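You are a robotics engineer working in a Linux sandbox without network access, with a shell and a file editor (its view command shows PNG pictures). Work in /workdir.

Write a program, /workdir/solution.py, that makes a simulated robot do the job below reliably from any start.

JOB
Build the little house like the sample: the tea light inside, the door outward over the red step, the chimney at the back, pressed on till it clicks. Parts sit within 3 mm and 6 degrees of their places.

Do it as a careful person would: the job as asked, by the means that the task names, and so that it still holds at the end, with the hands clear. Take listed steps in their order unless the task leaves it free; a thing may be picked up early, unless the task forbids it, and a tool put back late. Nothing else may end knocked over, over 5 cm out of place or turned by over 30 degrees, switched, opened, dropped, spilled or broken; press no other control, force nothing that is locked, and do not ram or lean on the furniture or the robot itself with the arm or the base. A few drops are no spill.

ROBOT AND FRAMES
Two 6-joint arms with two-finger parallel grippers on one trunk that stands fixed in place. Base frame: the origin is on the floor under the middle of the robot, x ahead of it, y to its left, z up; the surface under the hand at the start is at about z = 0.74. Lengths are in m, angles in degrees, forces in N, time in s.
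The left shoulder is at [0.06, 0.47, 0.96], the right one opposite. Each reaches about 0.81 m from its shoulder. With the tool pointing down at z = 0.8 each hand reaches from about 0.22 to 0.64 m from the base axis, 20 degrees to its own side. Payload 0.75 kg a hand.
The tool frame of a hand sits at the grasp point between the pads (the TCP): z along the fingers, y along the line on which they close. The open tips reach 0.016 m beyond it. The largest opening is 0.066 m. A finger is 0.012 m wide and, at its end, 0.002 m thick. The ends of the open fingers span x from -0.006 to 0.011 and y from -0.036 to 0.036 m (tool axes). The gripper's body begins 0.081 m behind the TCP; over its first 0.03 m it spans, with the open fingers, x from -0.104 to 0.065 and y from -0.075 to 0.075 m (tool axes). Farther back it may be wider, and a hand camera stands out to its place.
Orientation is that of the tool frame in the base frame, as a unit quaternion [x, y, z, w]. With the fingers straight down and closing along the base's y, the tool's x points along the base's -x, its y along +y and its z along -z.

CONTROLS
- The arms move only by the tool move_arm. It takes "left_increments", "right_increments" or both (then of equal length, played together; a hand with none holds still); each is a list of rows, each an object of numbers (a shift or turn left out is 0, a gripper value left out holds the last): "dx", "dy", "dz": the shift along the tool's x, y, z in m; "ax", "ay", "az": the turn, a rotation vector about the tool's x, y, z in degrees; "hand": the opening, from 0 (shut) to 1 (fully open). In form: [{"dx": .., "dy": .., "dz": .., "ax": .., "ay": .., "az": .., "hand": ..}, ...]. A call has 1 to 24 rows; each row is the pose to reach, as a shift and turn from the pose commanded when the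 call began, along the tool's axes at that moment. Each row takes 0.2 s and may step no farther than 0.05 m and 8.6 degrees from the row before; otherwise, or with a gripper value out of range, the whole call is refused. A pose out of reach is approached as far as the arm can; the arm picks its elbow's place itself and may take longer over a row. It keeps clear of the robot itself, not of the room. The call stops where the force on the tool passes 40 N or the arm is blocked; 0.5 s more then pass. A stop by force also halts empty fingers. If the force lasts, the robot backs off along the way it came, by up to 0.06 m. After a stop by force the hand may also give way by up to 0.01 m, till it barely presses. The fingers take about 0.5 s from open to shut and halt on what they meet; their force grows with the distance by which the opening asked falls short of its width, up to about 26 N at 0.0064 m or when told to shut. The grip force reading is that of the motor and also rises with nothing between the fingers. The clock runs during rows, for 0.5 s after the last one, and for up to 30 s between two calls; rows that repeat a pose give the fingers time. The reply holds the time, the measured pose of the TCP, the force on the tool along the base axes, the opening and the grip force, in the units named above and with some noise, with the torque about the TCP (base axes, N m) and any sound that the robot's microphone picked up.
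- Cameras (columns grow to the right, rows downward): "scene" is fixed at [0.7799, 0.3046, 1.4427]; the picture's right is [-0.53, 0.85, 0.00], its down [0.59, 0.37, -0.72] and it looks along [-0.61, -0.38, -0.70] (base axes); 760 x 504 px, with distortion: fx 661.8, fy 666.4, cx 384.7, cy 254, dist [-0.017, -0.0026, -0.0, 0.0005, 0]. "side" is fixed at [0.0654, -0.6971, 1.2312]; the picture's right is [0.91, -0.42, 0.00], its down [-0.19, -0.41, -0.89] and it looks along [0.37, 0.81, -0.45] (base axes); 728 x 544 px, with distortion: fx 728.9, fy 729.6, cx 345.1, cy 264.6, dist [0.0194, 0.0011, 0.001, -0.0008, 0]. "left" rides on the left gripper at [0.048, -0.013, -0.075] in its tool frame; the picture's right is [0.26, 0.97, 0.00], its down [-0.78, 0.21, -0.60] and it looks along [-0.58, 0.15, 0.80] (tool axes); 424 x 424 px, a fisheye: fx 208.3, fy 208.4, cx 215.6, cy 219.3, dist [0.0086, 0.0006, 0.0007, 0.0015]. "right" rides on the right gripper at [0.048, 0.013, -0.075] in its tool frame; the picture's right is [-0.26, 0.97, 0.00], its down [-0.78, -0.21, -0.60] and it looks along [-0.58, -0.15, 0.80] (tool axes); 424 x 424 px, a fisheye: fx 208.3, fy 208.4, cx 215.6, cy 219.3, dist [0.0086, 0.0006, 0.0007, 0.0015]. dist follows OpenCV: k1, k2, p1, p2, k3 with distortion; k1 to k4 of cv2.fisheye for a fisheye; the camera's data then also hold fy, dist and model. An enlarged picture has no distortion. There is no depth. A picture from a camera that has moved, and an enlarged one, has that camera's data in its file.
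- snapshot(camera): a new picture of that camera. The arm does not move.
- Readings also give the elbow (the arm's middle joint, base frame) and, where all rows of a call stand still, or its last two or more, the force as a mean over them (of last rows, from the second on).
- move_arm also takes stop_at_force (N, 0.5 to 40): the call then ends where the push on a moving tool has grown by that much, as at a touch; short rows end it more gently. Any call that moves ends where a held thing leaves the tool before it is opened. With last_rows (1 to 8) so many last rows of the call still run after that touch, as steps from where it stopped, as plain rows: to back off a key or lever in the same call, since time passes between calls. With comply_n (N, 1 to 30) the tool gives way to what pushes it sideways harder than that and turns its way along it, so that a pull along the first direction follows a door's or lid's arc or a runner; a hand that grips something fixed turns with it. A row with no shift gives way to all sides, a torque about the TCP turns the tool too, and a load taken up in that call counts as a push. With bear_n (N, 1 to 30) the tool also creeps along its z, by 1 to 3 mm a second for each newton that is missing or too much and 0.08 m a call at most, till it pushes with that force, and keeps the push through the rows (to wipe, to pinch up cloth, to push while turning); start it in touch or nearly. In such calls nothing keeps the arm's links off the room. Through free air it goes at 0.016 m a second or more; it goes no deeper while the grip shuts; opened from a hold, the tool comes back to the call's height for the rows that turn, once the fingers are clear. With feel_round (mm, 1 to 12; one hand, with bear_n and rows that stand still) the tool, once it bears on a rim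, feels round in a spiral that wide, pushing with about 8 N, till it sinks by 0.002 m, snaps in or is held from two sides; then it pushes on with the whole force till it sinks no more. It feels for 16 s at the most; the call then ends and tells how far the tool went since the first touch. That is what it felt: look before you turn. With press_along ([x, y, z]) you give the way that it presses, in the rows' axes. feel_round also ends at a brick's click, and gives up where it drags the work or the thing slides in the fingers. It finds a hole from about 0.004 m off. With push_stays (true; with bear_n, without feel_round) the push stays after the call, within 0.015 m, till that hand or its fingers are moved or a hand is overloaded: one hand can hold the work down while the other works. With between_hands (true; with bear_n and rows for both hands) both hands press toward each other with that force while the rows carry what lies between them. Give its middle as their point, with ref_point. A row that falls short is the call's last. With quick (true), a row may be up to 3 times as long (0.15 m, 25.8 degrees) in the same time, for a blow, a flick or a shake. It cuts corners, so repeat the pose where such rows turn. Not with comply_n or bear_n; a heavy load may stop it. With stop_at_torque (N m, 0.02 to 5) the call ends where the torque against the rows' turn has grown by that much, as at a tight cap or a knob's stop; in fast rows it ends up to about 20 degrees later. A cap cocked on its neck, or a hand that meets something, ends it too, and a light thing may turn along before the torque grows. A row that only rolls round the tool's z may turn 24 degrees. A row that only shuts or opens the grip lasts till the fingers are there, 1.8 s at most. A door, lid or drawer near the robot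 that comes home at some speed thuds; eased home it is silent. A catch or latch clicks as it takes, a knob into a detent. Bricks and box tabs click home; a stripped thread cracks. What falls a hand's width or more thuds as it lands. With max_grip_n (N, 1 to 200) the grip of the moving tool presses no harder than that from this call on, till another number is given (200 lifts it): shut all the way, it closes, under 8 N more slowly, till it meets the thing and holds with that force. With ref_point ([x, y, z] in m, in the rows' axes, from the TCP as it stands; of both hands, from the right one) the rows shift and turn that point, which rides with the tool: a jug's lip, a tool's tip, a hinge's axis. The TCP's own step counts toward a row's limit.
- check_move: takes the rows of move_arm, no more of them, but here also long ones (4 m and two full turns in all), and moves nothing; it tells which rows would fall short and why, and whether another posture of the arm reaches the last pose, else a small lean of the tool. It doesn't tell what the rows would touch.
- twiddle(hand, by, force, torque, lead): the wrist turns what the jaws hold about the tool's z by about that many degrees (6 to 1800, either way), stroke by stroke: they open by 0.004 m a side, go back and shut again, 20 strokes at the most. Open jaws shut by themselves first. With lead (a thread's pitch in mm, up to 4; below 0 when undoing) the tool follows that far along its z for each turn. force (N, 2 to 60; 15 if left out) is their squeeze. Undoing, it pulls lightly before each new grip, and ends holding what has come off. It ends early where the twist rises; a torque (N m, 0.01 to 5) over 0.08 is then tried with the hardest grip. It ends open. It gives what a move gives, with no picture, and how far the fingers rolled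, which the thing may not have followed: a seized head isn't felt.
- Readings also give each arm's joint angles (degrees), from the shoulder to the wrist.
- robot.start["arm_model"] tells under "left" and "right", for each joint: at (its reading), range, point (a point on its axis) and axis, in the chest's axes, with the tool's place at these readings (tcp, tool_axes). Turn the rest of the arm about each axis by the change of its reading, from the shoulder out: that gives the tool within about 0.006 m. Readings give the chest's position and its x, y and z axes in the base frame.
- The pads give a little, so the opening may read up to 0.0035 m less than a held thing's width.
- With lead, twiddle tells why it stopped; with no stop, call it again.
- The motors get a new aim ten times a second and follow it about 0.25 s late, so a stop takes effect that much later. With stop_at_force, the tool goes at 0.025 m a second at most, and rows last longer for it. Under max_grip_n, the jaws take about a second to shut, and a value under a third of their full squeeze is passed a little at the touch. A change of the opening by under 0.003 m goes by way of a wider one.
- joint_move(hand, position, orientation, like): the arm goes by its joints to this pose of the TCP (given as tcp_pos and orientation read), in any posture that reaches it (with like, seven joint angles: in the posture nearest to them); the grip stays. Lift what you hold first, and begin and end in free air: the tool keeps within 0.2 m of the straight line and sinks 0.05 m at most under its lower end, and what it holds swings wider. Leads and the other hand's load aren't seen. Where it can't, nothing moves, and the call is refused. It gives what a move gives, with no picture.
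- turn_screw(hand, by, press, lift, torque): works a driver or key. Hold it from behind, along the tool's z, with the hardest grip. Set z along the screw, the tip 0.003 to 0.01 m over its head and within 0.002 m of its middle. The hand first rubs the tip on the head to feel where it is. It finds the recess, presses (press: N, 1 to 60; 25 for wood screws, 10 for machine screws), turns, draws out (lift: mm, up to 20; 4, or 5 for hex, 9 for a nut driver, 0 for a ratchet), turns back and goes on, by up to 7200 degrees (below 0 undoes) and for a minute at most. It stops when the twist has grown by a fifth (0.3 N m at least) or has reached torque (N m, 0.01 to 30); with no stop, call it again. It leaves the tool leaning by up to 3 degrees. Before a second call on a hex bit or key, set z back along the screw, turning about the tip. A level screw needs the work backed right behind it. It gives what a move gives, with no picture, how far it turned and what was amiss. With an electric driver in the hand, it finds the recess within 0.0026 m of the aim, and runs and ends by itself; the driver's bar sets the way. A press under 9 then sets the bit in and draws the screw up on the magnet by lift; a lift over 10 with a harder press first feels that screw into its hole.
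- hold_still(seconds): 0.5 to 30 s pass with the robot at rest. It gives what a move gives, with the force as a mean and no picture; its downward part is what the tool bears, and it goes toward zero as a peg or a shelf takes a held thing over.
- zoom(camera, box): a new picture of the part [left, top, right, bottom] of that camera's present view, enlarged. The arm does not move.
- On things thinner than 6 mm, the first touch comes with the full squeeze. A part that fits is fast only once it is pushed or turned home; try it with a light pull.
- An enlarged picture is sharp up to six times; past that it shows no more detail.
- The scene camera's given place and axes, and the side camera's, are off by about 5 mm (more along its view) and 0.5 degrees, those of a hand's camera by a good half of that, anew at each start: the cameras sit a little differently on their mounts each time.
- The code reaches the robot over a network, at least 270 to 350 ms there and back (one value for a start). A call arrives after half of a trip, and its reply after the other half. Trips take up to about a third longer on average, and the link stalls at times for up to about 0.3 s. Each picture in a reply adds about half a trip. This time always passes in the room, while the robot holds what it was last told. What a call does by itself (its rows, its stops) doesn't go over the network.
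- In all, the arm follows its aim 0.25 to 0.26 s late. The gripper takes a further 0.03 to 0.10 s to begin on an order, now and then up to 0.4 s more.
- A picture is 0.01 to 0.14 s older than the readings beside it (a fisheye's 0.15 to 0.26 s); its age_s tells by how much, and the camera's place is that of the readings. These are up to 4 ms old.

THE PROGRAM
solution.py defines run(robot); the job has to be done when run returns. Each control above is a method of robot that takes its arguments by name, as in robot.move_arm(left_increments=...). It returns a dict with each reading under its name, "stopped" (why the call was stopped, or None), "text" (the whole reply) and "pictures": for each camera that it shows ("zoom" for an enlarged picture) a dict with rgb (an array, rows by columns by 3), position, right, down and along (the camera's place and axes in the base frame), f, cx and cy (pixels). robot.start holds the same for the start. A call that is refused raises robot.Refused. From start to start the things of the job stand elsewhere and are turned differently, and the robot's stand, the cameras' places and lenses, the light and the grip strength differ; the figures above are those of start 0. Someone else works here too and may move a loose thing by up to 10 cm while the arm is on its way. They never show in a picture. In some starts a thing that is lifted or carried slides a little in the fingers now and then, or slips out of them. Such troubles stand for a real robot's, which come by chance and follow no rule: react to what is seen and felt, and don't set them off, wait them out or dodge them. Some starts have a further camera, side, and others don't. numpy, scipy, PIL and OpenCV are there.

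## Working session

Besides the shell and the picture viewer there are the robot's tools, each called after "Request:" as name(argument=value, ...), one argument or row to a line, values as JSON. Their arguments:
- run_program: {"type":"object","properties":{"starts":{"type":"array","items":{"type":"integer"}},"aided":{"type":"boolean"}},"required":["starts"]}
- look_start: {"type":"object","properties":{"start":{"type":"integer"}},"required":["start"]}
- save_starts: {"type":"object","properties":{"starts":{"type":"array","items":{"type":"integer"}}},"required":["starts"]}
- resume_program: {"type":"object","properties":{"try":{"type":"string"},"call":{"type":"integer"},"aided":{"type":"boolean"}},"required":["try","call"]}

Start 0 reads:
time_s: 0.0
left_tcp_pos: [0.3338, 0.1158, 1.0032]
left_orientation: [0.002, 1.0, 0.009, -0.007]
left_wrist_force: [-0.1, -0.6, 0.1]
left_moment: [0.03, 0.03, 0.0]
left_grip_width: 0.066
left_grasp_force: 0.0
left_joint angles: [52.3, 18.8, 0.0, 75.4, 0.1, 87.1, 52.0]
left_elbow: [0.1554, 0.3473, 1.2255]
right_tcp_pos: [0.2694, -0.1046, 1.0749]
right_orientation: [-0.003, 1.0, -0.01, -0.005]
right_wrist_force: [0.7, -0.9, -0.2]
right_moment: [-0.01, 0.01, -0.01]
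right_grip_width: 0.066
right_grasp_force: 0.0
right_joint angles: [60.2, 13.5, 0.0, 69.5, 0.0, 98.3, 59.8]
right_elbow: [0.1239, -0.3588, 1.2383]
chest position: [-0.0002, 0.0001, 0.96]
chest axes: [[1.0, -0.0002, 0.0], [0.0002, 1.0, 0.0], [0.0, 0.0, 1.0]]
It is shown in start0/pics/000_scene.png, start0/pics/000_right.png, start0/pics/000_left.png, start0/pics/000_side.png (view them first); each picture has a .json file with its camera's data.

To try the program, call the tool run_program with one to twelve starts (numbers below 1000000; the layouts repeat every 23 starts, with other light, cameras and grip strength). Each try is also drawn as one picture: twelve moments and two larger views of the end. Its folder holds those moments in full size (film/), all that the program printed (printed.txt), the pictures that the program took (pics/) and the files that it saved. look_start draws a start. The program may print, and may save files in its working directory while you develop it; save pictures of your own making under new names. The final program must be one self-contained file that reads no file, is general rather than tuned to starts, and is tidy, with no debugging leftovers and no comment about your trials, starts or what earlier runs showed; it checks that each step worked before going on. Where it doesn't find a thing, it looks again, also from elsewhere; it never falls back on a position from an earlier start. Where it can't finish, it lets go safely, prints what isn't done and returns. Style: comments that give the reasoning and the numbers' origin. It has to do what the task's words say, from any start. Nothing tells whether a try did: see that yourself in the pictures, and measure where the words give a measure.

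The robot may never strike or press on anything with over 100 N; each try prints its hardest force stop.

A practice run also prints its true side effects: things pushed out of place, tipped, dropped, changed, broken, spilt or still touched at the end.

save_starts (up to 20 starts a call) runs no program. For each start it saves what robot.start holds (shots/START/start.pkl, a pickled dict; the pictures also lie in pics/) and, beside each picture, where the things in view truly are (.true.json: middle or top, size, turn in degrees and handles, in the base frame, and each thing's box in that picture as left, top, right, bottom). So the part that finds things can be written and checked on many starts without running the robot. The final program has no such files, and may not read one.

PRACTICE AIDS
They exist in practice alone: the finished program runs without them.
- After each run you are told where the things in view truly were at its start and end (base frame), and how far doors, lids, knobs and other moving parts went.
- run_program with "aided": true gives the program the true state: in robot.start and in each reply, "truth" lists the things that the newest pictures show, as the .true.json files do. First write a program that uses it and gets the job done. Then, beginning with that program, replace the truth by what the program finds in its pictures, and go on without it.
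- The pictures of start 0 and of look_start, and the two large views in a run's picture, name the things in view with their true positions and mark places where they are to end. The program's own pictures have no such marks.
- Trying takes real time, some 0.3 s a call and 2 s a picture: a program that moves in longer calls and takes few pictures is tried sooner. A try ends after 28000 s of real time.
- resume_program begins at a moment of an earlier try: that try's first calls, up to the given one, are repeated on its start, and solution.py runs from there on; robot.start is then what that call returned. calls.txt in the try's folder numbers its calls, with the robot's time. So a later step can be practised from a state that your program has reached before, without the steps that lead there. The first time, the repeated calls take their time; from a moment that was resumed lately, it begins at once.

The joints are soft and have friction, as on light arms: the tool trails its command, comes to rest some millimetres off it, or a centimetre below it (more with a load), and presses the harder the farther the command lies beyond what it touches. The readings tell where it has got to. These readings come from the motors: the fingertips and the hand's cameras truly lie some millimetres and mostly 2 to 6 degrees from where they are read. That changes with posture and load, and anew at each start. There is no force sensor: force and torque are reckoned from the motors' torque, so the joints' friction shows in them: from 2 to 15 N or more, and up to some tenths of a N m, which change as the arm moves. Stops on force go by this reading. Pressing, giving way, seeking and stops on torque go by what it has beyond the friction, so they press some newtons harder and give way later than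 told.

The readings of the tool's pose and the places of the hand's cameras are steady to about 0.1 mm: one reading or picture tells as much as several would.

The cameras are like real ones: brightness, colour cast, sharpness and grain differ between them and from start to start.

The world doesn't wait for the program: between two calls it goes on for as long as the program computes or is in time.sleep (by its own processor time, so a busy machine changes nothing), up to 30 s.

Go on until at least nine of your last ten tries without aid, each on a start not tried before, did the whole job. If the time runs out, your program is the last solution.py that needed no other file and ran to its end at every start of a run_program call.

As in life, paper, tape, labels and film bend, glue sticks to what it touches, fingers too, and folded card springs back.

```bash
cd /workdir; ls -laR . | head -50; cat start0/pics/*.json; nproc; free -g; python3 -V; pip list 2>/dev/null
```

```text
.:
total 16
drwxr-xr-x  4 agent agent 4096 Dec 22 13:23 .
drwxr-xr-x 22 root  root  4096 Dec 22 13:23 ..
drwxr-xr-x  2 agent agent 4096 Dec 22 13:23 pics
drwxr-xr-x  3 agent agent 4096 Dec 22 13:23 start0

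./pics:
total 8
drwxr-xr-x 2 agent agent 4096 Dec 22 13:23 .
drwxr-xr-x 4 agent agent 4096 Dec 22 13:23 ..

./start0:
total 12
drwxr-xr-x 3 agent agent 4096 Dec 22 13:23 .
drwxr-xr-x 4 agent agent 4096 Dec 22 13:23 ..
drwxr-xr-x 2 agent agent 4096 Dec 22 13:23 pics

./start0/pics:
total 1428
drwxr-xr-x 2 agent agent   4096 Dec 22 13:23 .
drwxr-xr-x 3 agent agent   4096 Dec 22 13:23 ..
-rw-r--r-- 1 agent agent    273 Jan  1  1970 000_left.json
-rw-r--r-- 1 agent agent 231407 Jan  1  1970 000_left.png
-rw-r--r-- 1 agent agent    273 Jan  1  1970 000_right.json
-rw-r--r-- 1 agent agent 245756 Jan  1  1970 000_right.png
-rw-r--r-- 1 agent agent    273 Jan  1  1970 000_scene.json
-rw-r--r-- 1 agent agent 471498 Jan  1  1970 000_scene.png
-rw-r--r-- 1 agent agent    272 Jan  1  1970 000_side.json
-rw-r--r-- 1 agent agent 481687 Jan  1  1970 000_side.png
{"position": [0.2857, 0.1017, 1.0777], "right": [-0.2524, 0.9674, 0.0208], "down": [0.7865, 0.1925, 0.5869], "along": [0.5638, 0.1644, -0.8094], "f": 208.3, "cx": 215.6, "cy": 219.3, "fy": 208.4, "dist": [0.0086, 0.0006, 0.0007, 0.0015], "model": "fisheye", "age_s": 0.195}{"position": [0.2223, -0.0907, 1.151], "right": [0.2506, 0.9678, -0.0215], "down": [0.7845, -0.19, 0.5904], "along": [0.5673, -0.1647, -0.8068], "f": 208.3, "cx": 215.6, "cy": 219.3, "fy": 208.4, "dist": [0.0086, 0.0006, 0.0007, 0.0015], "model": "fisheye", "age_s": 0.166}{"position": [0.7799, 0.3046, 1.4427], "right": [-0.5252, 0.851, 0.0], "down": [0.5945, 0.3669, -0.7155], "along": [-0.6089, -0.3757, -0.6986], "f": 661.8, "cx": 384.7, "cy": 254.0, "fy": 666.4, "dist": [-0.017, -0.0026, -0.0, 0.0005, 0], "model": "radial", "age_s": 0.072}{"position": [0.0654, -0.6971, 1.2312], "right": [0.9076, -0.4198, 0.0], "down": [-0.1906, -0.412, -0.891], "along": [0.374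, 0.8087, -0.454], "f": 728.9, "cx": 345.1, "cy": 264.6, "fy": 729.6, "dist": [0.0194, 0.0011, 0.001, -0.0008, 0], "model": "radial", "age_s": 0.097}2
               total        used        free      shared  buff/cache   available
Mem:               3           0           3           0           0           3
Swap:              0           0           0
Python 3.13.15
```

View /workdir/start0/pics/000_scene.png

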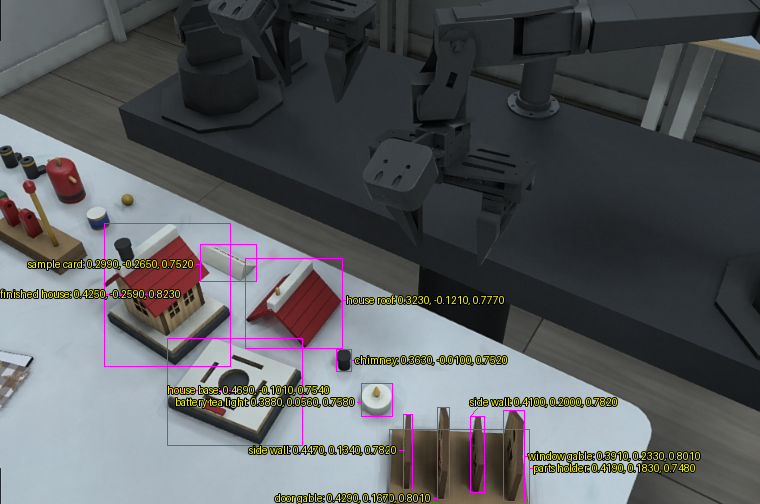

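View /workdir/start0/pics/000_right.png

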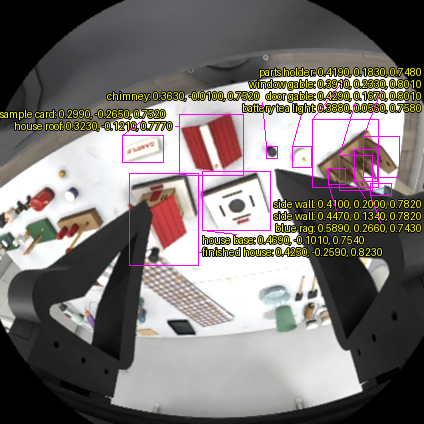

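View /workdir/start0/pics/000_left.png

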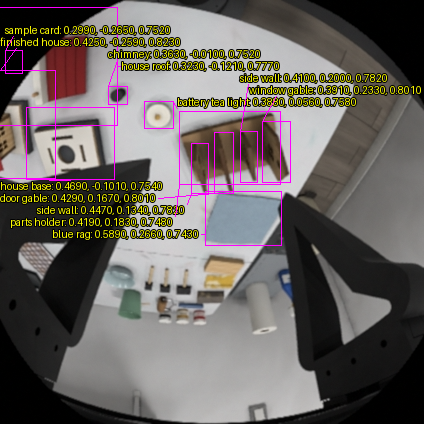

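View /workdir/start0/pics/000_side.png

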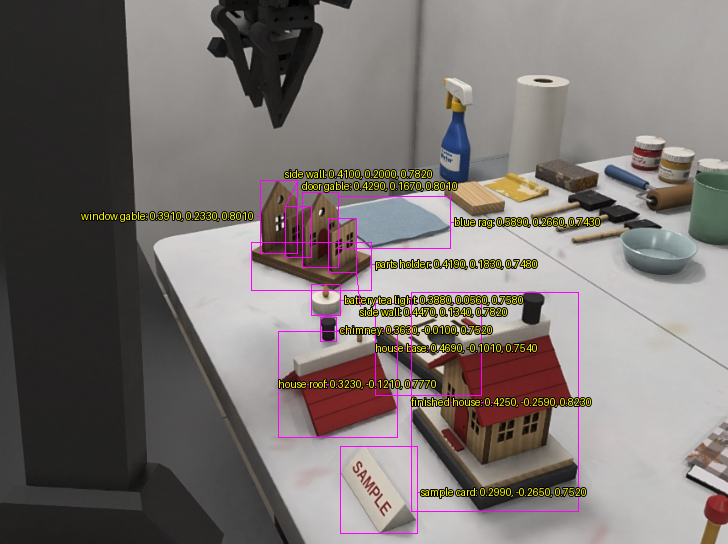

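Request:
save_starts(
  starts=[0,1,2,3,4,5,6,7,8,9,10,11,12,13,14,15,16,17,18,19],
)

```text
shots/0: start.pkl, pics/000_scene.true.json, pics/000_right.true.json, pics/000_left.true.json, pics/000_side.true.json
shots/1: start.pkl, pics/000_scene.true.json, pics/000_right.true.json, pics/000_left.true.json, pics/000_side.true.json
shots/2: start.pkl, pics/000_scene.true.json, pics/000_right.true.json, pics/000_left.true.json, pics/000_side.true.json
shots/3: start.pkl, pics/000_scene.true.json, pics/000_right.true.json, pics/000_left.true.json, pics/000_side.true.json
shots/4: start.pkl, pics/000_scene.true.json, pics/000_right.true.json, pics/000_left.true.json, pics/000_side.true.json
shots/5: start.pkl, pics/000_scene.true.json, pics/000_right.true.json, pics/000_left.true.json, pics/000_side.true.json
shots/6: start.pkl, pics/000_scene.true.json, pics/000_right.true.json, pics/000_left.true.json, pics/000_side.true.json
shots/7: start.pkl, pics/000_scene.true.json, pics/000_right.true.json, pics/000_left.true.json, pics/000_side.true.json
shots/8: start.pkl, pics/000_scene.true.json, pics/000_right.true.json, pics/000_left.true.json, pics/000_side.true.json
shots/9: start.pkl, pics/000_scene.true.json, pics/000_right.true.json, pics/000_left.true.json, pics/000_side.true.json
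shots/10: start.pkl, pics/000_scene.true.json, pics/000_right.true.json, pics/000_left.true.json, pics/000_side.true.json
shots/11: start.pkl, pics/000_scene.true.json, pics/000_right.true.json, pics/000_left.true.json, pics/000_side.true.json
shots/12: start.pkl, pics/000_scene.true.json, pics/000_right.true.json, pics/000_left.true.json, pics/000_side.true.json
shots/13: start.pkl, pics/000_scene.true.json, pics/000_right.true.json, pics/000_left.true.json, pics/000_side.true.json
shots/14: start.pkl, pics/000_scene.true.json, pics/000_right.true.json, pics/000_left.true.json, pics/000_side.true.json
shots/15: start.pkl, pics/000_scene.true.json, pics/000_right.true.json, pics/000_left.true.json, pics/000_side.true.json
shots/16: start.pkl, pics/000_scene.true.json, pics/000_right.true.json, pics/000_left.true.json, pics/000_side.true.json
shots/17: start.pkl, pics/000_scene.true.json, pics/000_right.true.json, pics/000_left.true.json, pics/000_side.true.json
shots/18: start.pkl, pics/000_scene.true.json, pics/000_right.true.json, pics/000_left.true.json, pics/000_side.true.json
shots/19: start.pkl, pics/000_scene.true.json, pics/000_right.true.json, pics/000_left.true.json, pics/000_side.true.json
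```

Request:
save_starts(
  starts=[20,21,22,23,24,25,26,27,28,29,30,31,32,33,34,35,36,37,38,39],
)

```text
shots/20: start.pkl, pics/000_scene.true.json, pics/000_right.true.json, pics/000_left.true.json, pics/000_side.true.json
shots/21: start.pkl, pics/000_scene.true.json, pics/000_right.true.json, pics/000_left.true.json, pics/000_side.true.json
shots/22: start.pkl, pics/000_scene.true.json, pics/000_right.true.json, pics/000_left.true.json, pics/000_side.true.json
shots/23: start.pkl, pics/000_scene.true.json, pics/000_right.true.json, pics/000_left.true.json, pics/000_side.true.json
shots/24: start.pkl, pics/000_scene.true.json, pics/000_right.true.json, pics/000_left.true.json, pics/000_side.true.json
shots/25: start.pkl, pics/000_scene.true.json, pics/000_right.true.json, pics/000_left.true.json, pics/000_side.true.json
shots/26: start.pkl, pics/000_scene.true.json, pics/000_right.true.json, pics/000_left.true.json, pics/000_side.true.json
shots/27: start.pkl, pics/000_scene.true.json, pics/000_right.true.json, pics/000_left.true.json, pics/000_side.true.json
shots/28: start.pkl, pics/000_scene.true.json, pics/000_right.true.json, pics/000_left.true.json, pics/000_side.true.json
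shots/29: start.pkl, pics/000_scene.true.json, pics/000_right.true.json, pics/000_left.true.json, pics/000_side.true.json
shots/30: start.pkl, pics/000_scene.true.json, pics/000_right.true.json, pics/000_left.true.json, pics/000_side.true.json
shots/31: start.pkl, pics/000_scene.true.json, pics/000_right.true.json, pics/000_left.true.json, pics/000_side.true.json
shots/32: start.pkl, pics/000_scene.true.json, pics/000_right.true.json, pics/000_left.true.json, pics/000_side.true.json
shots/33: start.pkl, pics/000_scene.true.json, pics/000_right.true.json, pics/000_left.true.json, pics/000_side.true.json
shots/34: start.pkl, pics/000_scene.true.json, pics/000_right.true.json, pics/000_left.true.json, pics/000_side.true.json
shots/35: start.pkl, pics/000_scene.true.json, pics/000_right.true.json, pics/000_left.true.json, pics/000_side.true.json
shots/36: start.pkl, pics/000_scene.true.json, pics/000_right.true.json, pics/000_left.true.json, pics/000_side.true.json
shots/37: start.pkl, pics/000_scene.true.json, pics/000_right.true.json, pics/000_left.true.json, pics/000_side.true.json
shots/38: start.pkl, pics/000_scene.true.json, pics/000_right.true.json, pics/000_left.true.json, pics/000_side.true.json
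shots/39: start.pkl, pics/000_scene.true.json, pics/000_right.true.json, pics/000_left.true.json, pics/000_side.true.json
```

```bash
cd /workdir; ls -R shots/0; cat shots/0/pics/000_scene.true.json; echo; cat shots/0/pics/000_right.true.json; python3 -c "
import pickle,numpy,scipy,cv2,PIL
print(numpy.__version__,scipy.__version__,cv2.__version__,PIL.__version__)
d=pickle.load(open('shots/0/start.pkl','rb'))
for k,v in d.items():
    if k=='pictures':
        for c,p in v.items(): print(c,{a:(b if a!='rgb' else b.shape) for a,b in p.items()})
    else: print(k,':',v)
"; ls shots/*/pics/*side.png | wc -l; python3 -c "import matplotlib"; which gcc cc; df -h .
```

```text
shots/0:
pics
start.pkl

shots/0/pics:
000_left.json
000_left.png
000_left.true.json
000_right.json
000_right.png
000_right.true.json
000_scene.json
000_scene.png
000_scene.true.json
000_side.json
000_side.png
000_side.true.json
{"time_s": 0.0, "things": [{"name": "house base", "centre": [0.469, -0.101, 0.754], "size": [0.13, 0.104, 0.029], "yaw": 99.0, "tilt": 0, "foot_top_z": [0.74, 0.769], "box": [167, 338, 302, 445]}, {"name": "battery tea light", "centre": [0.388, 0.056, 0.758], "size": [0.037, 0.037, 0.036], "yaw": -8.0, "tilt": 0, "foot_top_z": [0.74, 0.776], "box": [361, 383, 392, 416]}, {"name": "door gable", "centre": [0.429, 0.167, 0.801], "size": [0.076, 0.006, 0.106], "yaw": 29.0, "tilt": 0, "foot_top_z": [0.748, 0.854], "box": [437, 407, 449, 499]}, {"name": "window gable", "centre": [0.391, 0.233, 0.801], "size": [0.076, 0.006, 0.106], "yaw": 29.0, "tilt": 0, "foot_top_z": [0.748, 0.854], "box": [503, 410, 524, 501]}, {"name": "side wall", "centre": [0.41, 0.2, 0.782], "size": [0.057, 0.006, 0.067], "yaw": 29.0, "tilt": 0, "foot_top_z": [0.748, 0.815], "box": [470, 416, 484, 492]}, {"name":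 "side wall", "centre": [0.447, 0.134, 0.782], "size": [0.057, 0.006, 0.067], "yaw": 29.0, "tilt": 0, "foot_top_z": [0.748, 0.815], "box": [403, 414, 412, 489]}, {"name": "house roof", "centre": [0.323, -0.121, 0.777], "size": [0.1, 0.092, 0.075], "yaw": -86.0, "tilt": 0, "foot_top_z": [0.74, 0.815], "box": [245, 258, 342, 348]}, {"name": "chimney", "centre": [0.363, -0.01, 0.752], "size": [0.019, 0.019, 0.024], "yaw": -73.0, "tilt": 0, "foot_top_z": [0.74, 0.764], "box": [336, 349, 351, 371]}, {"name": "parts holder", "centre": [0.419, 0.183, 0.748], "size": [0.15, 0.09, 0.016], "yaw": -61.0, "tilt": 0, "foot_top_z": [0.74, 0.756], "box": [389, 429, 529, 513]}, {"name": "finished house", "centre": [0.425, -0.259, 0.823], "size": [0.13, 0.104, 0.166], "yaw": -92.0, "tilt": 0, "foot_top_z": [0.74, 0.906], "box": [104, 223, 230, 366]}, {"name": "sample card", "centre": [0.299, -0.265, 0.752], "size": [0.08, 0.036, 0.024], "yaw": -90.0, "tilt": 0, "foot_top_z": [0.74, 0.764], "box": [200, 244, 256, 281]}, {"name": "blue rag", "centre": [0.589, 0.266, 0.743], "corners": [[0.665, 0.197, 0.746], [0.654, 0.344, 0.743], [0.507, 0.336, 0.743], [0.519, 0.189, 0.743]], "top_z": 0.746, "own_corners": [[0.507, 0.336, 0.743], [0.519, 0.189, 0.743], [0.665, 0.197, 0.746], [0.654, 0.344, 0.743]], "lies_open": 1.0}]}
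{"time_s": 0.0, "things": [{"name": "house base", "centre": [0.469, -0.101, 0.754], "size": [0.13, 0.104, 0.029], "yaw": 99.0, "tilt": 0, "foot_top_z": [0.74, 0.769], "box": [202, 171, 270, 230]}, {"name": "battery tea light", "centre": [0.388, 0.056, 0.758], "size": [0.037, 0.037, 0.036], "yaw": -8.0, "tilt": 0, "foot_top_z": [0.74, 0.776], "box": [292, 146, 311, 167]}, {"name": "door gable", "centre": [0.429, 0.167, 0.801], "size": [0.076, 0.006, 0.106], "yaw": 29.0, "tilt": 0, "foot_top_z": [0.748, 0.854], "box": [339, 155, 372, 190]}, {"name": "window gable", "centre": [0.391, 0.233, 0.801], "size": [0.076, 0.006, 0.106], "yaw": 29.0, "tilt": 0, "foot_top_z": [0.748, 0.854], "box": [363, 136, 399, 177]}, {"name": "side wall", "centre": [0.41, 0.2, 0.782], "size": [0.057, 0.006, 0.067], "yaw": 29.0, "tilt": 0, "foot_top_z": [0.748, 0.815], "box": [354, 149, 377, 181]}, {"name": "side wall", "centre": [0.447, 0.134, 0.782], "size": [0.057, 0.006, 0.067], "yaw": 29.0, "tilt": 0, "foot_top_z": [0.748, 0.815], "box": [328, 168, 345, 184]}, {"name": "house roof", "centre": [0.323, -0.121, 0.777], "size": [0.1, 0.092, 0.075], "yaw": -86.0, "tilt": 0, "foot_top_z": [0.74, 0.815], "box": [179, 114, 243, 175]}, {"name": "chimney", "centre": [0.363, -0.01, 0.752], "size": [0.019, 0.019, 0.024], "yaw": -73.0, "tilt": 0, "foot_top_z": [0.74, 0.764], "box": [266, 146, 277, 158]}, {"name": "parts holder", "centre": [0.419, 0.183, 0.748], "size": [0.15, 0.09, 0.016], "yaw": -61.0, "tilt": 0, "foot_top_z": [0.74, 0.756], "box": [312, 119, 378, 187]}, {"name": "finished house", "centre": [0.425, -0.259, 0.823], "size": [0.13, 0.104, 0.166], "yaw": -92.0, "tilt": 0, "foot_top_z": [0.74, 0.906], "box": [129, 173, 198, 265]}, {"name": "sample card", "centre": [0.299, -0.265, 0.752], "size":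 [0.08, 0.036, 0.024], "yaw": -90.0, "tilt": 0, "foot_top_z": [0.74, 0.764], "box": [122, 135, 163, 162]}, {"name": "blue rag", "centre": [0.589, 0.266, 0.743], "corners": [[0.665, 0.197, 0.746], [0.654, 0.344, 0.743], [0.507, 0.336, 0.743], [0.519, 0.189, 0.743]], "top_z": 0.746, "own_corners": [[0.507, 0.336, 0.743], [0.519, 0.189, 0.743], [0.665, 0.197, 0.746], [0.654, 0.344, 0.743]], "lies_open": 1.0, "box": [370, 183, 391, 195]}]}2.3.5 1.16.1 4.12.0 12.3.0
stopped : None
text : time_s: 0.0
left_tcp_pos: [0.3338, 0.1158, 1.0032]
left_orientation: [0.002, 1.0, 0.009, -0.007]
left_wrist_force: [-0.1, -0.6, 0.1]
left_moment: [0.03, 0.03, 0.0]
left_grip_width: 0.066
left_grasp_force: 0.0
left_joint angles: [52.3, 18.8, 0.0, 75.4, 0.1, 87.1, 52.0]
left_elbow: [0.1554, 0.3473, 1.2255]
right_tcp_pos: [0.2694, -0.1046, 1.0749]
right_orientation: [-0.003, 1.0, -0.01, -0.005]
right_wrist_force: [0.7, -0.9, -0.2]
right_moment: [-0.01, 0.01, -0.01]
right_grip_width: 0.066
right_grasp_force: 0.0
right_joint angles: [60.2, 13.5, 0.0, 69.5, 0.0, 98.3, 59.8]
right_elbow: [0.1239, -0.3588, 1.2383]
chest position: [-0.0002, 0.0001, 0.96]
chest axes: [[1.0, -0.0002, 0.0], [0.0002, 1.0, 0.0], [0.0, 0.0, 1.0]]
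time_s : 0.0
left_tcp_pos : [0.3338, 0.1158, 1.0032]
left_orientation : [0.002, 1.0, 0.009, -0.007]
left_wrist_force : [-0.1, -0.6, 0.1]
left_moment : [0.03, 0.03, 0.0]
left_grip_width : 0.066
left_grasp_force : 0.0
left_joint angles : [52.3, 18.8, 0.0, 75.4, 0.1, 87.1, 52.0]
left_elbow : [0.1554, 0.3473, 1.2255]
right_tcp_pos : [0.2694, -0.1046, 1.0749]
right_orientation : [-0.003, 1.0, -0.01, -0.005]
right_wrist_force : [0.7, -0.9, -0.2]
right_moment : [-0.01, 0.01, -0.01]
right_grip_width : 0.066
right_grasp_force : 0.0
right_joint angles : [60.2, 13.5, 0.0, 69.5, 0.0, 98.3, 59.8]
right_elbow : [0.1239, -0.3588, 1.2383]
chest position : [-0.0002, 0.0001, 0.96]
chest axes : [[1.0, -0.0002, 0.0], [0.0002, 1.0, 0.0], [0.0, 0.0, 1.0]]
scene {'position': array([0.7799, 0.3046, 1.4427]), 'right': array([-0.5252,  0.851 ,  0.    ]), 'down': array([ 0.5945,  0.3669, -0.7155]), 'along': array([-0.6089, -0.3757, -0.6986]), 'f': 661.8, 'cx': 384.7, 'cy': 254.0, 'fy': 666.4, 'dist': array([-0.017 , -0.0026, -0.    ,  0.0005,  0.    ]), 'model': 'radial', 'age_s': 0.072, 'rgb': (504, 760, 3)}
right {'position': array([ 0.2223, -0.0907,  1.151 ]), 'right': array([ 0.2506,  0.9678, -0.0215]), 'down': array([ 0.7845, -0.19  ,  0.5904]), 'along': array([ 0.5673, -0.1647, -0.8068]), 'f': 208.3, 'cx': 215.6, 'cy': 219.3, 'fy': 208.4, 'dist': array([0.0086, 0.0006, 0.0007, 0.0015]), 'model': 'fisheye', 'age_s': 0.166, 'rgb': (424, 424, 3)}
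left {'position': array([0.2857, 0.1017, 1.0777]), 'right': array([-0.2524,  0.9674,  0.0208]), 'down': array([0.7865, 0.1925, 0.5869]), 'along': array([ 0.5638,  0.1644, -0.8094]), 'f': 208.3, 'cx': 215.6, 'cy': 219.3, 'fy': 208.4, 'dist': array([0.0086, 0.0006, 0.0007, 0.0015]), 'model': 'fisheye', 'age_s': 0.195, 'rgb': (424, 424, 3)}
side {'position': array([ 0.0654, -0.6971,  1.2312]), 'right': array([ 0.9076, -0.4198,  0.    ]), 'down': array([-0.1906, -0.412 , -0.891 ]), 'along': array([ 0.374 ,  0.8087, -0.454 ]), 'f': 728.9, 'cx': 345.1, 'cy': 264.6, 'fy': 729.6, 'dist': array([ 0.0194,  0.0011,  0.001 , -0.0008,  0.    ]), 'model': 'radial', 'age_s': 0.097, 'rgb': (544, 728, 3)}
arm_model : {'left': {'at': [52.28, 18.79, 0.0, 75.41, 0.08, 87.1, 52.02], 'range': [[-175.0, 175.0], [-104.0, 70.0], [0.0, 0.0], [2.0, 178.0], [-175.0, 175.0], [-105.0, 126.0], [-175.0, 175.0]], 'point': [[0.06, 0.47, -0.048], [0.06, 0.47, 0.0], [0.06, 0.47, 0.0], [0.1536, 0.349, 0.2648], [0.2756, 0.1912, 0.2502], [0.3367, 0.1123, 0.2429], [0.3351, 0.1141, 0.1382]], 'axis': [[0.0, 0.0, -1.0], [0.791, 0.6118, 0.0], [0.0, 0.0, 0.0], [0.791, 0.6118, 0.0], [-0.6102, 0.7889, 0.0732], [0.7909, 0.6119, -0.0014], [0.015, -0.0171, 0.9997]], 'slides': [False, False, False, False, False, False, False], 'tcp': [0.3337, 0.1157, 0.0432], 'tool_axes': [[-0.9999, 0.0035, 0.0142], [0.0037, 0.9998, 0.017], [-0.0142, 0.0171, -0.9998]]}, 'right': {'at': [60.18, 13.47, 0.0, 69.48, 0.03, 98.31, 59.82], 'range': [[-175.0, 175.0], [-104.0, 70.0], [0.0, 0.0], [2.0, 178.0], [-175.0, 175.0], [-105.0, 126.0], [-175.0, 175.0]], 'point': [[0.06, -0.47, -0.0481], [0.06, -0.47, 0.0], [0.06, -0.47, 0.0], [0.1235, -0.3591, 0.2779], [0.2223, -0.1869, 0.3024], [0.2716, -0.1008, 0.3147], [0.2704, -0.1028, 0.21]], 'axis':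 [[0.0, 0.0, 1.0], [-0.8676, 0.4973, 0.0], [0.0, 0.0, 0.0], [-0.8676, 0.4973, 0.0], [0.4935, 0.861, 0.1228], [-0.8676, 0.4973, 0.0005], [-0.0113, -0.0188, -0.9998]], 'slides': [False, False, False, False, False, False, False], 'tcp': [0.2694, -0.1046, 0.115], 'tool_axes': [[-0.9999, -0.0055, 0.0106], [-0.0057, 0.9998, -0.0187], [-0.0105, -0.0188, -0.9998]]}}
40
Filesystem      Size  Used Avail Use% Mounted on
/dev/vda        252G  1.6G   80G   2% /Traceback (most recent call last):
  File "<string>", line 1, in <module>
    import matplotlib
ModuleNotFoundError: No module named 'matplotlib'
which: no gcc in (/usr/local/sbin:/usr/local/bin:/usr/sbin:/usr/bin:/sbin:/bin)
which: no cc in (/usr/local/sbin:/usr/local/bin:/usr/sbin:/usr/bin:/sbin:/bin)
```

```bash
cd /workdir; mkdir -p dev; cat > dev/summ.py <<'E'
import json,pickle,glob
for s in range(26):
    th={}
    for c in ['scene','side','left','right']:
        try: t=json.load(open(f'shots/{s}/pics/000_{c}.true.json'))['things']
        except Exception as e: continue
        for x in t: th[(x['name'],tuple(x['centre']))]=x
    d=pickle.load(open(f'shots/{s}/start.pkl','rb'))
    print('==',s,d['left_tcp_pos'],d['right_tcp_pos'],d['chest position'],d['pictures']['scene']['position'],d['pictures']['scene']['rgb'].shape,d['pictures']['scene']['f'],d['pictures'].get('side',{}).get('position'),d['pictures']['left']['rgb'].shape,d['pictures']['left']['f'])
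    for k in sorted(th):
        x=th[k]
        if 'size' in x: print('   ',x['name'],x['centre'],x.get('size'),x.get('yaw'),x.get('foot_top_z'))
E
python3 dev/summ.py > dev/summ.txt; grep == dev/summ.txt; for n in "house base" "parts holder" "house roof" ; do grep "$n" dev/summ.txt; done
```

```text
== 0 [0.3338, 0.1158, 1.0032] [0.2694, -0.1046, 1.0749] [-0.0002, 0.0001, 0.96] [0.7799 0.3046 1.4427] (504, 760, 3) 661.8 [ 0.0654 -0.6971  1.2312] (424, 424, 3) 208.3
== 1 [0.3497, 0.0438, 0.9545] [0.4372, -0.3606, 1.0065] [-0.0003, 0.0002, 0.96] [-0.1223 -0.3409  1.5681] (504, 760, 3) 661.8 [0.9471 0.1665 1.4023] (424, 424, 3) 208.3
== 2 [0.3442, 0.08, 1.0054] [0.3169, -0.1551, 1.051] [0.0001, -0.0, 0.9601] [ 1.0263 -0.6227  1.3836] (504, 760, 3) 592.2 [0.8218 0.4211 1.4808] (424, 424, 3) 208.3
== 3 [0.3742, 0.1854, 1.0082] [0.2774, -0.0799, 1.049] [-0.0001, -0.0001, 0.9601] [0.7649 0.2123 1.5066] (504, 760, 3) 666.2 [-0.2471 -0.706   1.6408] (424, 424, 3) 208.3
== 4 [0.3519, 0.0054, 0.9538] [0.3227, -0.2673, 1.0752] [-0.0, -0.0, 0.96] [ 1.0135 -0.0059  1.3875] (504, 760, 3) 661.8 [-1.1778 -1.0619  2.0664] (424, 424, 3) 208.3
== 5 [0.2649, 0.1184, 1.0855] [0.2774, -0.0806, 1.0475] [0.0001, -0.0, 0.9601] [0.9442 0.044  1.4265] (504, 760, 3) 661.8 [ 0.1607 -0.8233  1.1782] (424, 424, 3) 208.3
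== 6 [0.3507, 0.0312, 0.9541] [0.334, -0.4194, 1.0269] [0.0, 0.0002, 0.9601] [ 0.9352 -0.5548  1.5022] (504, 760, 3) 578.9 [0.0302 0.1462 1.5021] (424, 424, 3) 208.3
== 7 [0.3836, 0.1652, 0.984] [0.327, -0.1335, 0.9862] [-0.0, 0.0, 0.9601] [0.6951 0.5961 1.3819] (504, 760, 3) 661.8 [ 1.0277 -0.4603  1.3819] (424, 424, 3) 208.3
== 8 [0.3143, 0.1628, 1.0689] [0.2726, -0.0939, 1.0569] [0.0001, -0.0, 0.96] [ 1.0178 -0.5961  1.7483] (504, 760, 3) 661.8 [0.9048 0.9364 2.0379] (424, 424, 3) 208.3
== 9 [0.3265, 0.1361, 1.0564] [0.3171, -0.1553, 1.0215] [-0.0, -0.0002, 0.9598] [ 1.0214 -0.5212  1.4297] (504, 760, 3) 544.9 [0.9082 0.7925 1.6439] (424, 424, 3) 208.3
== 10 [0.3405, 0.0943, 1.013] [0.3068, -0.1757, 1.0746] [0.0001, 0.0, 0.9601] [ 1.1912 -0.4953  1.8193] (504, 760, 3) 661.8 [ 0.4445 -0.8457  1.8192] (424, 424, 3) 208.3
== 11 [0.3479, 0.0602, 0.9826] [0.3495, -0.2798, 1.0586] [0.0, 0.0001, 0.9599] [-0.1901  0.2334  1.4389] (504, 760, 3) 661.8 [ 0.1542 -0.6996  1.4839] (424, 424, 3) 208.3
== 12 [0.3639, 0.2056, 0.9853] [0.3287, -0.1283, 1.0225] [-0.0002, -0.0001, 0.96] [-0.1617 -0.3531  1.4779] (504, 760, 3) 661.8 [0.8731 0.0743 1.5219] (424, 424, 3) 208.3
== 13 [0.3258, 0.1385, 1.0536] [0.2681, -0.1082, 1.0759] [-0.0, -0.0, 0.9598] [0.357  0.631  1.3613] (504, 760, 3) 661.8 [-0.4831 -0.3732  1.5585] (424, 424, 3) 208.3
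== 14 [0.4007, 0.2846, 1.0622] [0.3465, -0.0581, 1.0048] [0.0001, -0.0, 0.9601] [0.4349 0.7478 1.3241] (504, 760, 3) 661.8 [-0.4744  0.4026  1.5258] (424, 424, 3) 208.3
== 15 [0.3389, 0.1014, 0.9975] [0.3142, -0.1623, 1.0712] [0.0, 0.0002, 0.96] [ 0.0239 -0.6813  1.3257] (504, 760, 3) 661.8 [0.8704 0.1907 1.3257] (424, 424, 3) 208.3
== 16 [0.3104, 0.1697, 1.0434] [0.3374, -0.1017, 0.9939] [-0.0, 0.0, 0.9597] [-0.3725  0.5973  1.649 ] (504, 760, 3) 661.8 [-0.857   1.1186  2.1999] (424, 424, 3) 208.3
== 17 [0.2841, 0.0556, 1.0788] [0.36, -0.2122, 1.0112] [0.0, 0.0003, 0.9601] [0.1376 0.5223 1.3665] (504, 760, 3) 646.1 [0.8675 0.4106 1.3665] (424, 424, 3) 208.3
== 18 [0.3514, 0.0195, 0.9538] [0.3654, -0.2916, 1.0746] [0.0001, -0.0, 0.96] [-0.2895 -0.3843  1.4088] (504, 760, 3) 661.8 [0.898  0.0649 1.4086] (424, 424, 3) 208.3
== 19 [0.3278, 0.1321, 1.0508] [0.321, -0.1476, 1.0409] [0.0001, 0.0, 0.9601] [-0.1002  0.4487  1.3862] (504, 760, 3) 639.1 [0.927  0.0876 1.3861] (424, 424, 3) 208.3
== 20 [0.2785, 0.0785, 1.0467] [0.3596, -0.2119, 1.0307] [0.0001, -0.0003, 0.96] [0.6236 0.2867 1.552 ] (504, 760, 3) 661.8 [-0.0682 -0.6977  1.8248] (424, 424, 3) 208.3
== 21 [0.3509, 0.0296, 0.995] [0.4213, -0.3914, 1.0055] [0.0001, -0.0001, 0.9599] [0.0293 0.2423 1.5444] (504, 760, 3) 591.9 [-0.0508 -0.8158  1.8118] (424, 424, 3) 208.3
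== 22 [0.3352, 0.1112, 0.9964] [0.4472, -0.3428, 1.0398] [0.0001, 0.0001, 0.96] [-0.347  -0.2796  1.8457] (504, 760, 3) 661.8 [0.762  0.1956 1.5706] (424, 424, 3) 208.3
== 23 [0.333, 0.1181, 1.019] [0.3192, -0.1512, 1.0398] [-0.0, 0.0, 0.96] [-0.1218  0.4848  1.3317] (504, 760, 3) 661.8 [0.7651 0.3623 1.4153] (424, 424, 3) 208.3
== 24 [0.2808, 0.0691, 1.0459] [0.4313, -0.3364, 0.9845] [0.0, 0.0001, 0.9599] [-0.1858 -0.4176  1.4822] (504, 760, 3) 661.8 [-0.7536 -0.7372  1.8699] (424, 424, 3) 208.3
== 25 [0.3306, 0.126, 1.0383] [0.3593, -0.2113, 0.9926] [0.0, 0.0001, 0.96] [ 0.9766 -0.3814  1.5863] (504, 760, 3) 563.2 [ 0.4524 -0.7996  1.8689] (424, 424, 3) 208.3
    house base [0.469, -0.101, 0.754] [0.13, 0.104, 0.029] 99.0 [0.74, 0.769]
    house base [0.433, -0.13, 0.754] [0.13, 0.104, 0.029] -144.0 [0.74, 0.769]
    house base [0.573, -0.121, 0.754] [0.13, 0.104, 0.029] 37.0 [0.74, 0.769]
    house base [0.471, -0.022, 0.754] [0.13, 0.104, 0.029] 30.0 [0.74, 0.769]
    house base [0.47, -0.212, 0.754] [0.13, 0.104, 0.029] -5.0 [0.74, 0.769]
    house base [0.471, -0.036, 0.754] [0.13, 0.104, 0.029] 15.0 [0.74, 0.769]
    house base [0.467, -0.264, 0.754] [0.13, 0.104, 0.029] -115.0 [0.74, 0.769]
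    house base [0.487, -0.021, 0.754] [0.13, 0.104, 0.029] -86.0 [0.74, 0.769]
    house base [0.453, -0.005, 0.754] [0.13, 0.104, 0.029] -175.0 [0.74, 0.769]
    house base [0.56, -0.076, 0.754] [0.13, 0.104, 0.029] -179.0 [0.74, 0.769]
    house base [0.572, -0.103, 0.754] [0.13, 0.104, 0.029] 18.0 [0.74, 0.769]
    house base [0.469, -0.159, 0.754] [0.13, 0.104, 0.029] -44.0 [0.74, 0.769]
    house base [0.425, -0.023, 0.754] [0.13, 0.104, 0.029] -33.0 [0.74, 0.769]
    house base [0.513, -0.042, 0.754] [0.13, 0.104, 0.029] -63.0 [0.74, 0.769]
    house base [0.455, 0.017, 0.754] [0.13, 0.104, 0.029] 156.0 [0.74, 0.769]
    house base [0.415, -0.064, 0.754] [0.13, 0.104, 0.029] -68.0 [0.74, 0.769]
    house base [0.431, -0.015, 0.754] [0.13, 0.104, 0.029] -89.0 [0.74, 0.769]
    house base [0.572, -0.137, 0.754] [0.13, 0.104, 0.029] 38.0 [0.74, 0.769]
    house base [0.446, -0.163, 0.754] [0.13, 0.104, 0.029] -63.0 [0.74, 0.769]
    house base [0.475, -0.066, 0.754] [0.13, 0.104, 0.029] -74.0 [0.74, 0.769]
    house base [0.591, -0.12, 0.754] [0.13, 0.104, 0.029] -96.0 [0.74, 0.769]
    house base [0.507, -0.23, 0.754] [0.13, 0.104, 0.029] -88.0 [0.74, 0.769]
    house base [0.453, -0.096, 0.754] [0.13, 0.104, 0.029] 4.0 [0.74, 0.769]
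    house base [0.469, -0.101, 0.754] [0.13, 0.104, 0.029] 99.0 [0.74, 0.769]
    house base [0.433, -0.13, 0.754] [0.13, 0.104, 0.029] -144.0 [0.74, 0.769]
    house base [0.573, -0.121, 0.754] [0.13, 0.104, 0.029] 37.0 [0.74, 0.769]
    parts holder [0.419, 0.183, 0.748] [0.15, 0.09, 0.016] -61.0 [0.74, 0.756]
    parts holder [0.419, 0.052, 0.748] [0.15, 0.09, 0.016] -107.0 [0.74, 0.756]
    parts holder [0.499, 0.103, 0.748] [0.15, 0.09, 0.016] -108.0 [0.74, 0.756]
    parts holder [0.413, 0.184, 0.748] [0.15, 0.09, 0.016] -80.0 [0.74, 0.756]
    parts holder [0.303, 0.049, 0.748] [0.15, 0.09, 0.016] -94.0 [0.74, 0.756]
    parts holder [0.373, 0.157, 0.748] [0.15, 0.09, 0.016] -97.0 [0.74, 0.756]
    parts holder [0.358, 0.014, 0.748] [0.15, 0.09, 0.016] -97.0 [0.74, 0.756]
    parts holder [0.366, 0.161, 0.748] [0.15, 0.09, 0.016] -97.0 [0.74, 0.756]
    parts holder [0.37, 0.185, 0.748] [0.15, 0.09, 0.016] -107.0 [0.74, 0.756]
    parts holder [0.533, 0.141, 0.748] [0.15, 0.09, 0.016] -105.0 [0.74, 0.756]
    parts holder [0.486, 0.098, 0.748] [0.15, 0.09, 0.016] -81.0 [0.74, 0.756]
    parts holder [0.377, 0.082, 0.748] [0.15, 0.09, 0.016] -117.0 [0.74, 0.756]
    parts holder [0.461, 0.162, 0.748] [0.15, 0.09, 0.016] -77.0 [0.74, 0.756]
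    parts holder [0.426, 0.143, 0.748] [0.15, 0.09, 0.016] -117.0 [0.74, 0.756]
    parts holder [0.36, 0.194, 0.748] [0.15, 0.09, 0.016] -69.0 [0.74, 0.756]
    parts holder [0.381, 0.116, 0.748] [0.15, 0.09, 0.016] -88.0 [0.74, 0.756]
    parts holder [0.289, 0.157, 0.748] [0.15, 0.09, 0.016] -86.0 [0.74, 0.756]
    parts holder [0.469, 0.107, 0.748] [0.15, 0.09, 0.016] -82.0 [0.74, 0.756]
    parts holder [0.383, 0.011, 0.748] [0.15, 0.09, 0.016] -93.0 [0.74, 0.756]
    parts holder [0.343, 0.166, 0.748] [0.15, 0.09, 0.016] -86.0 [0.74, 0.756]
    parts holder [0.474, 0.062, 0.748] [0.15, 0.09, 0.016] -91.0 [0.74, 0.756]
    parts holder [0.369, 0.057, 0.748] [0.15, 0.09, 0.016] -65.0 [0.74, 0.756]
    parts holder [0.389, 0.058, 0.748] [0.15, 0.09, 0.016] -101.0 [0.74, 0.756]
    parts holder [0.419, 0.183, 0.748] [0.15, 0.09, 0.016] -61.0 [0.74, 0.756]
    parts holder [0.419, 0.052, 0.748] [0.15, 0.09, 0.016] -107.0 [0.74, 0.756]
    parts holder [0.499, 0.103, 0.748] [0.15, 0.09, 0.016] -108.0 [0.74, 0.756]
    house roof [0.323, -0.121, 0.777] [0.1, 0.092, 0.075] -86.0 [0.74, 0.815]
    house roof [0.372, -0.276, 0.777] [0.1, 0.092, 0.075] -91.0 [0.74, 0.815]
    house roof [0.423, -0.2, 0.777] [0.1, 0.092, 0.075] -96.0 [0.74, 0.815]
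    house roof [0.308, -0.085, 0.777] [0.1, 0.092, 0.075] -86.0 [0.74, 0.815]
    house roof [0.323, -0.253, 0.777] [0.1, 0.092, 0.075] -89.0 [0.74, 0.815]
    house roof [0.441, -0.176, 0.777] [0.1, 0.092, 0.075] -83.0 [0.74, 0.815]
    house roof [0.313, -0.347, 0.777] [0.1, 0.092, 0.075] -93.0 [0.74, 0.815]
    house roof [0.417, -0.164, 0.777] [0.1, 0.092, 0.075] -176.0 [0.74, 0.815]
    house roof [0.327, -0.132, 0.777] [0.1, 0.092, 0.075] -90.0 [0.74, 0.815]
    house roof [0.38, -0.179, 0.777] [0.1, 0.092, 0.075] 11.0 [0.74, 0.815]
    house roof [0.428, -0.229, 0.777] [0.1, 0.092, 0.075] -89.0 [0.74, 0.815]
    house roof [0.294, -0.248, 0.777] [0.1, 0.092, 0.075] -101.0 [0.74, 0.815]
    house roof [0.385, -0.172, 0.777] [0.1, 0.092, 0.075] -85.0 [0.74, 0.815]
    house roof [0.374, -0.195, 0.777] [0.1, 0.092, 0.075] 90.0 [0.74, 0.815]
    house roof [0.295, -0.112, 0.777] [0.1, 0.092, 0.075] 102.0 [0.74, 0.815]
    house roof [0.295, -0.236, 0.777] [0.1, 0.092, 0.075] -84.0 [0.74, 0.815]
    house roof [0.397, -0.171, 0.777] [0.1, 0.092, 0.075] -176.0 [0.74, 0.815]
    house roof [0.421, -0.227, 0.777] [0.1, 0.092, 0.075] -85.0 [0.74, 0.815]
    house roof [0.313, -0.32, 0.777] [0.1, 0.092, 0.075] -81.0 [0.74, 0.815]
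    house roof [0.293, -0.142, 0.777] [0.1, 0.092, 0.075] -27.0 [0.74, 0.815]
    house roof [0.555, -0.283, 0.777] [0.1, 0.092, 0.075] -166.0 [0.74, 0.815]
    house roof [0.369, -0.288, 0.777] [0.1, 0.092, 0.075] -84.0 [0.74, 0.815]
    house roof [0.466, -0.25, 0.777] [0.1, 0.092, 0.075] -37.0 [0.74, 0.815]
    house roof [0.323, -0.121, 0.777] [0.1, 0.092, 0.075] -86.0 [0.74, 0.815]
    house roof [0.372, -0.276, 0.777] [0.1, 0.092, 0.075] -91.0 [0.74, 0.815]
    house roof [0.423, -0.2, 0.777] [0.1, 0.092, 0.075] -96.0 [0.74, 0.815]
```

```bash
cd /workdir; python3 -c "
from PIL import Image
W,H=500,340
im=Image.new('RGB',(W*4,H*3))
for s in range(12):
    a=Image.open(f'shots/{s}/pics/000_scene.png').resize((W,H))
    im.paste(a,((s%4)*W,(s//4)*H))
im.save('dev/m.png')
"
```

```text
(no output)
```

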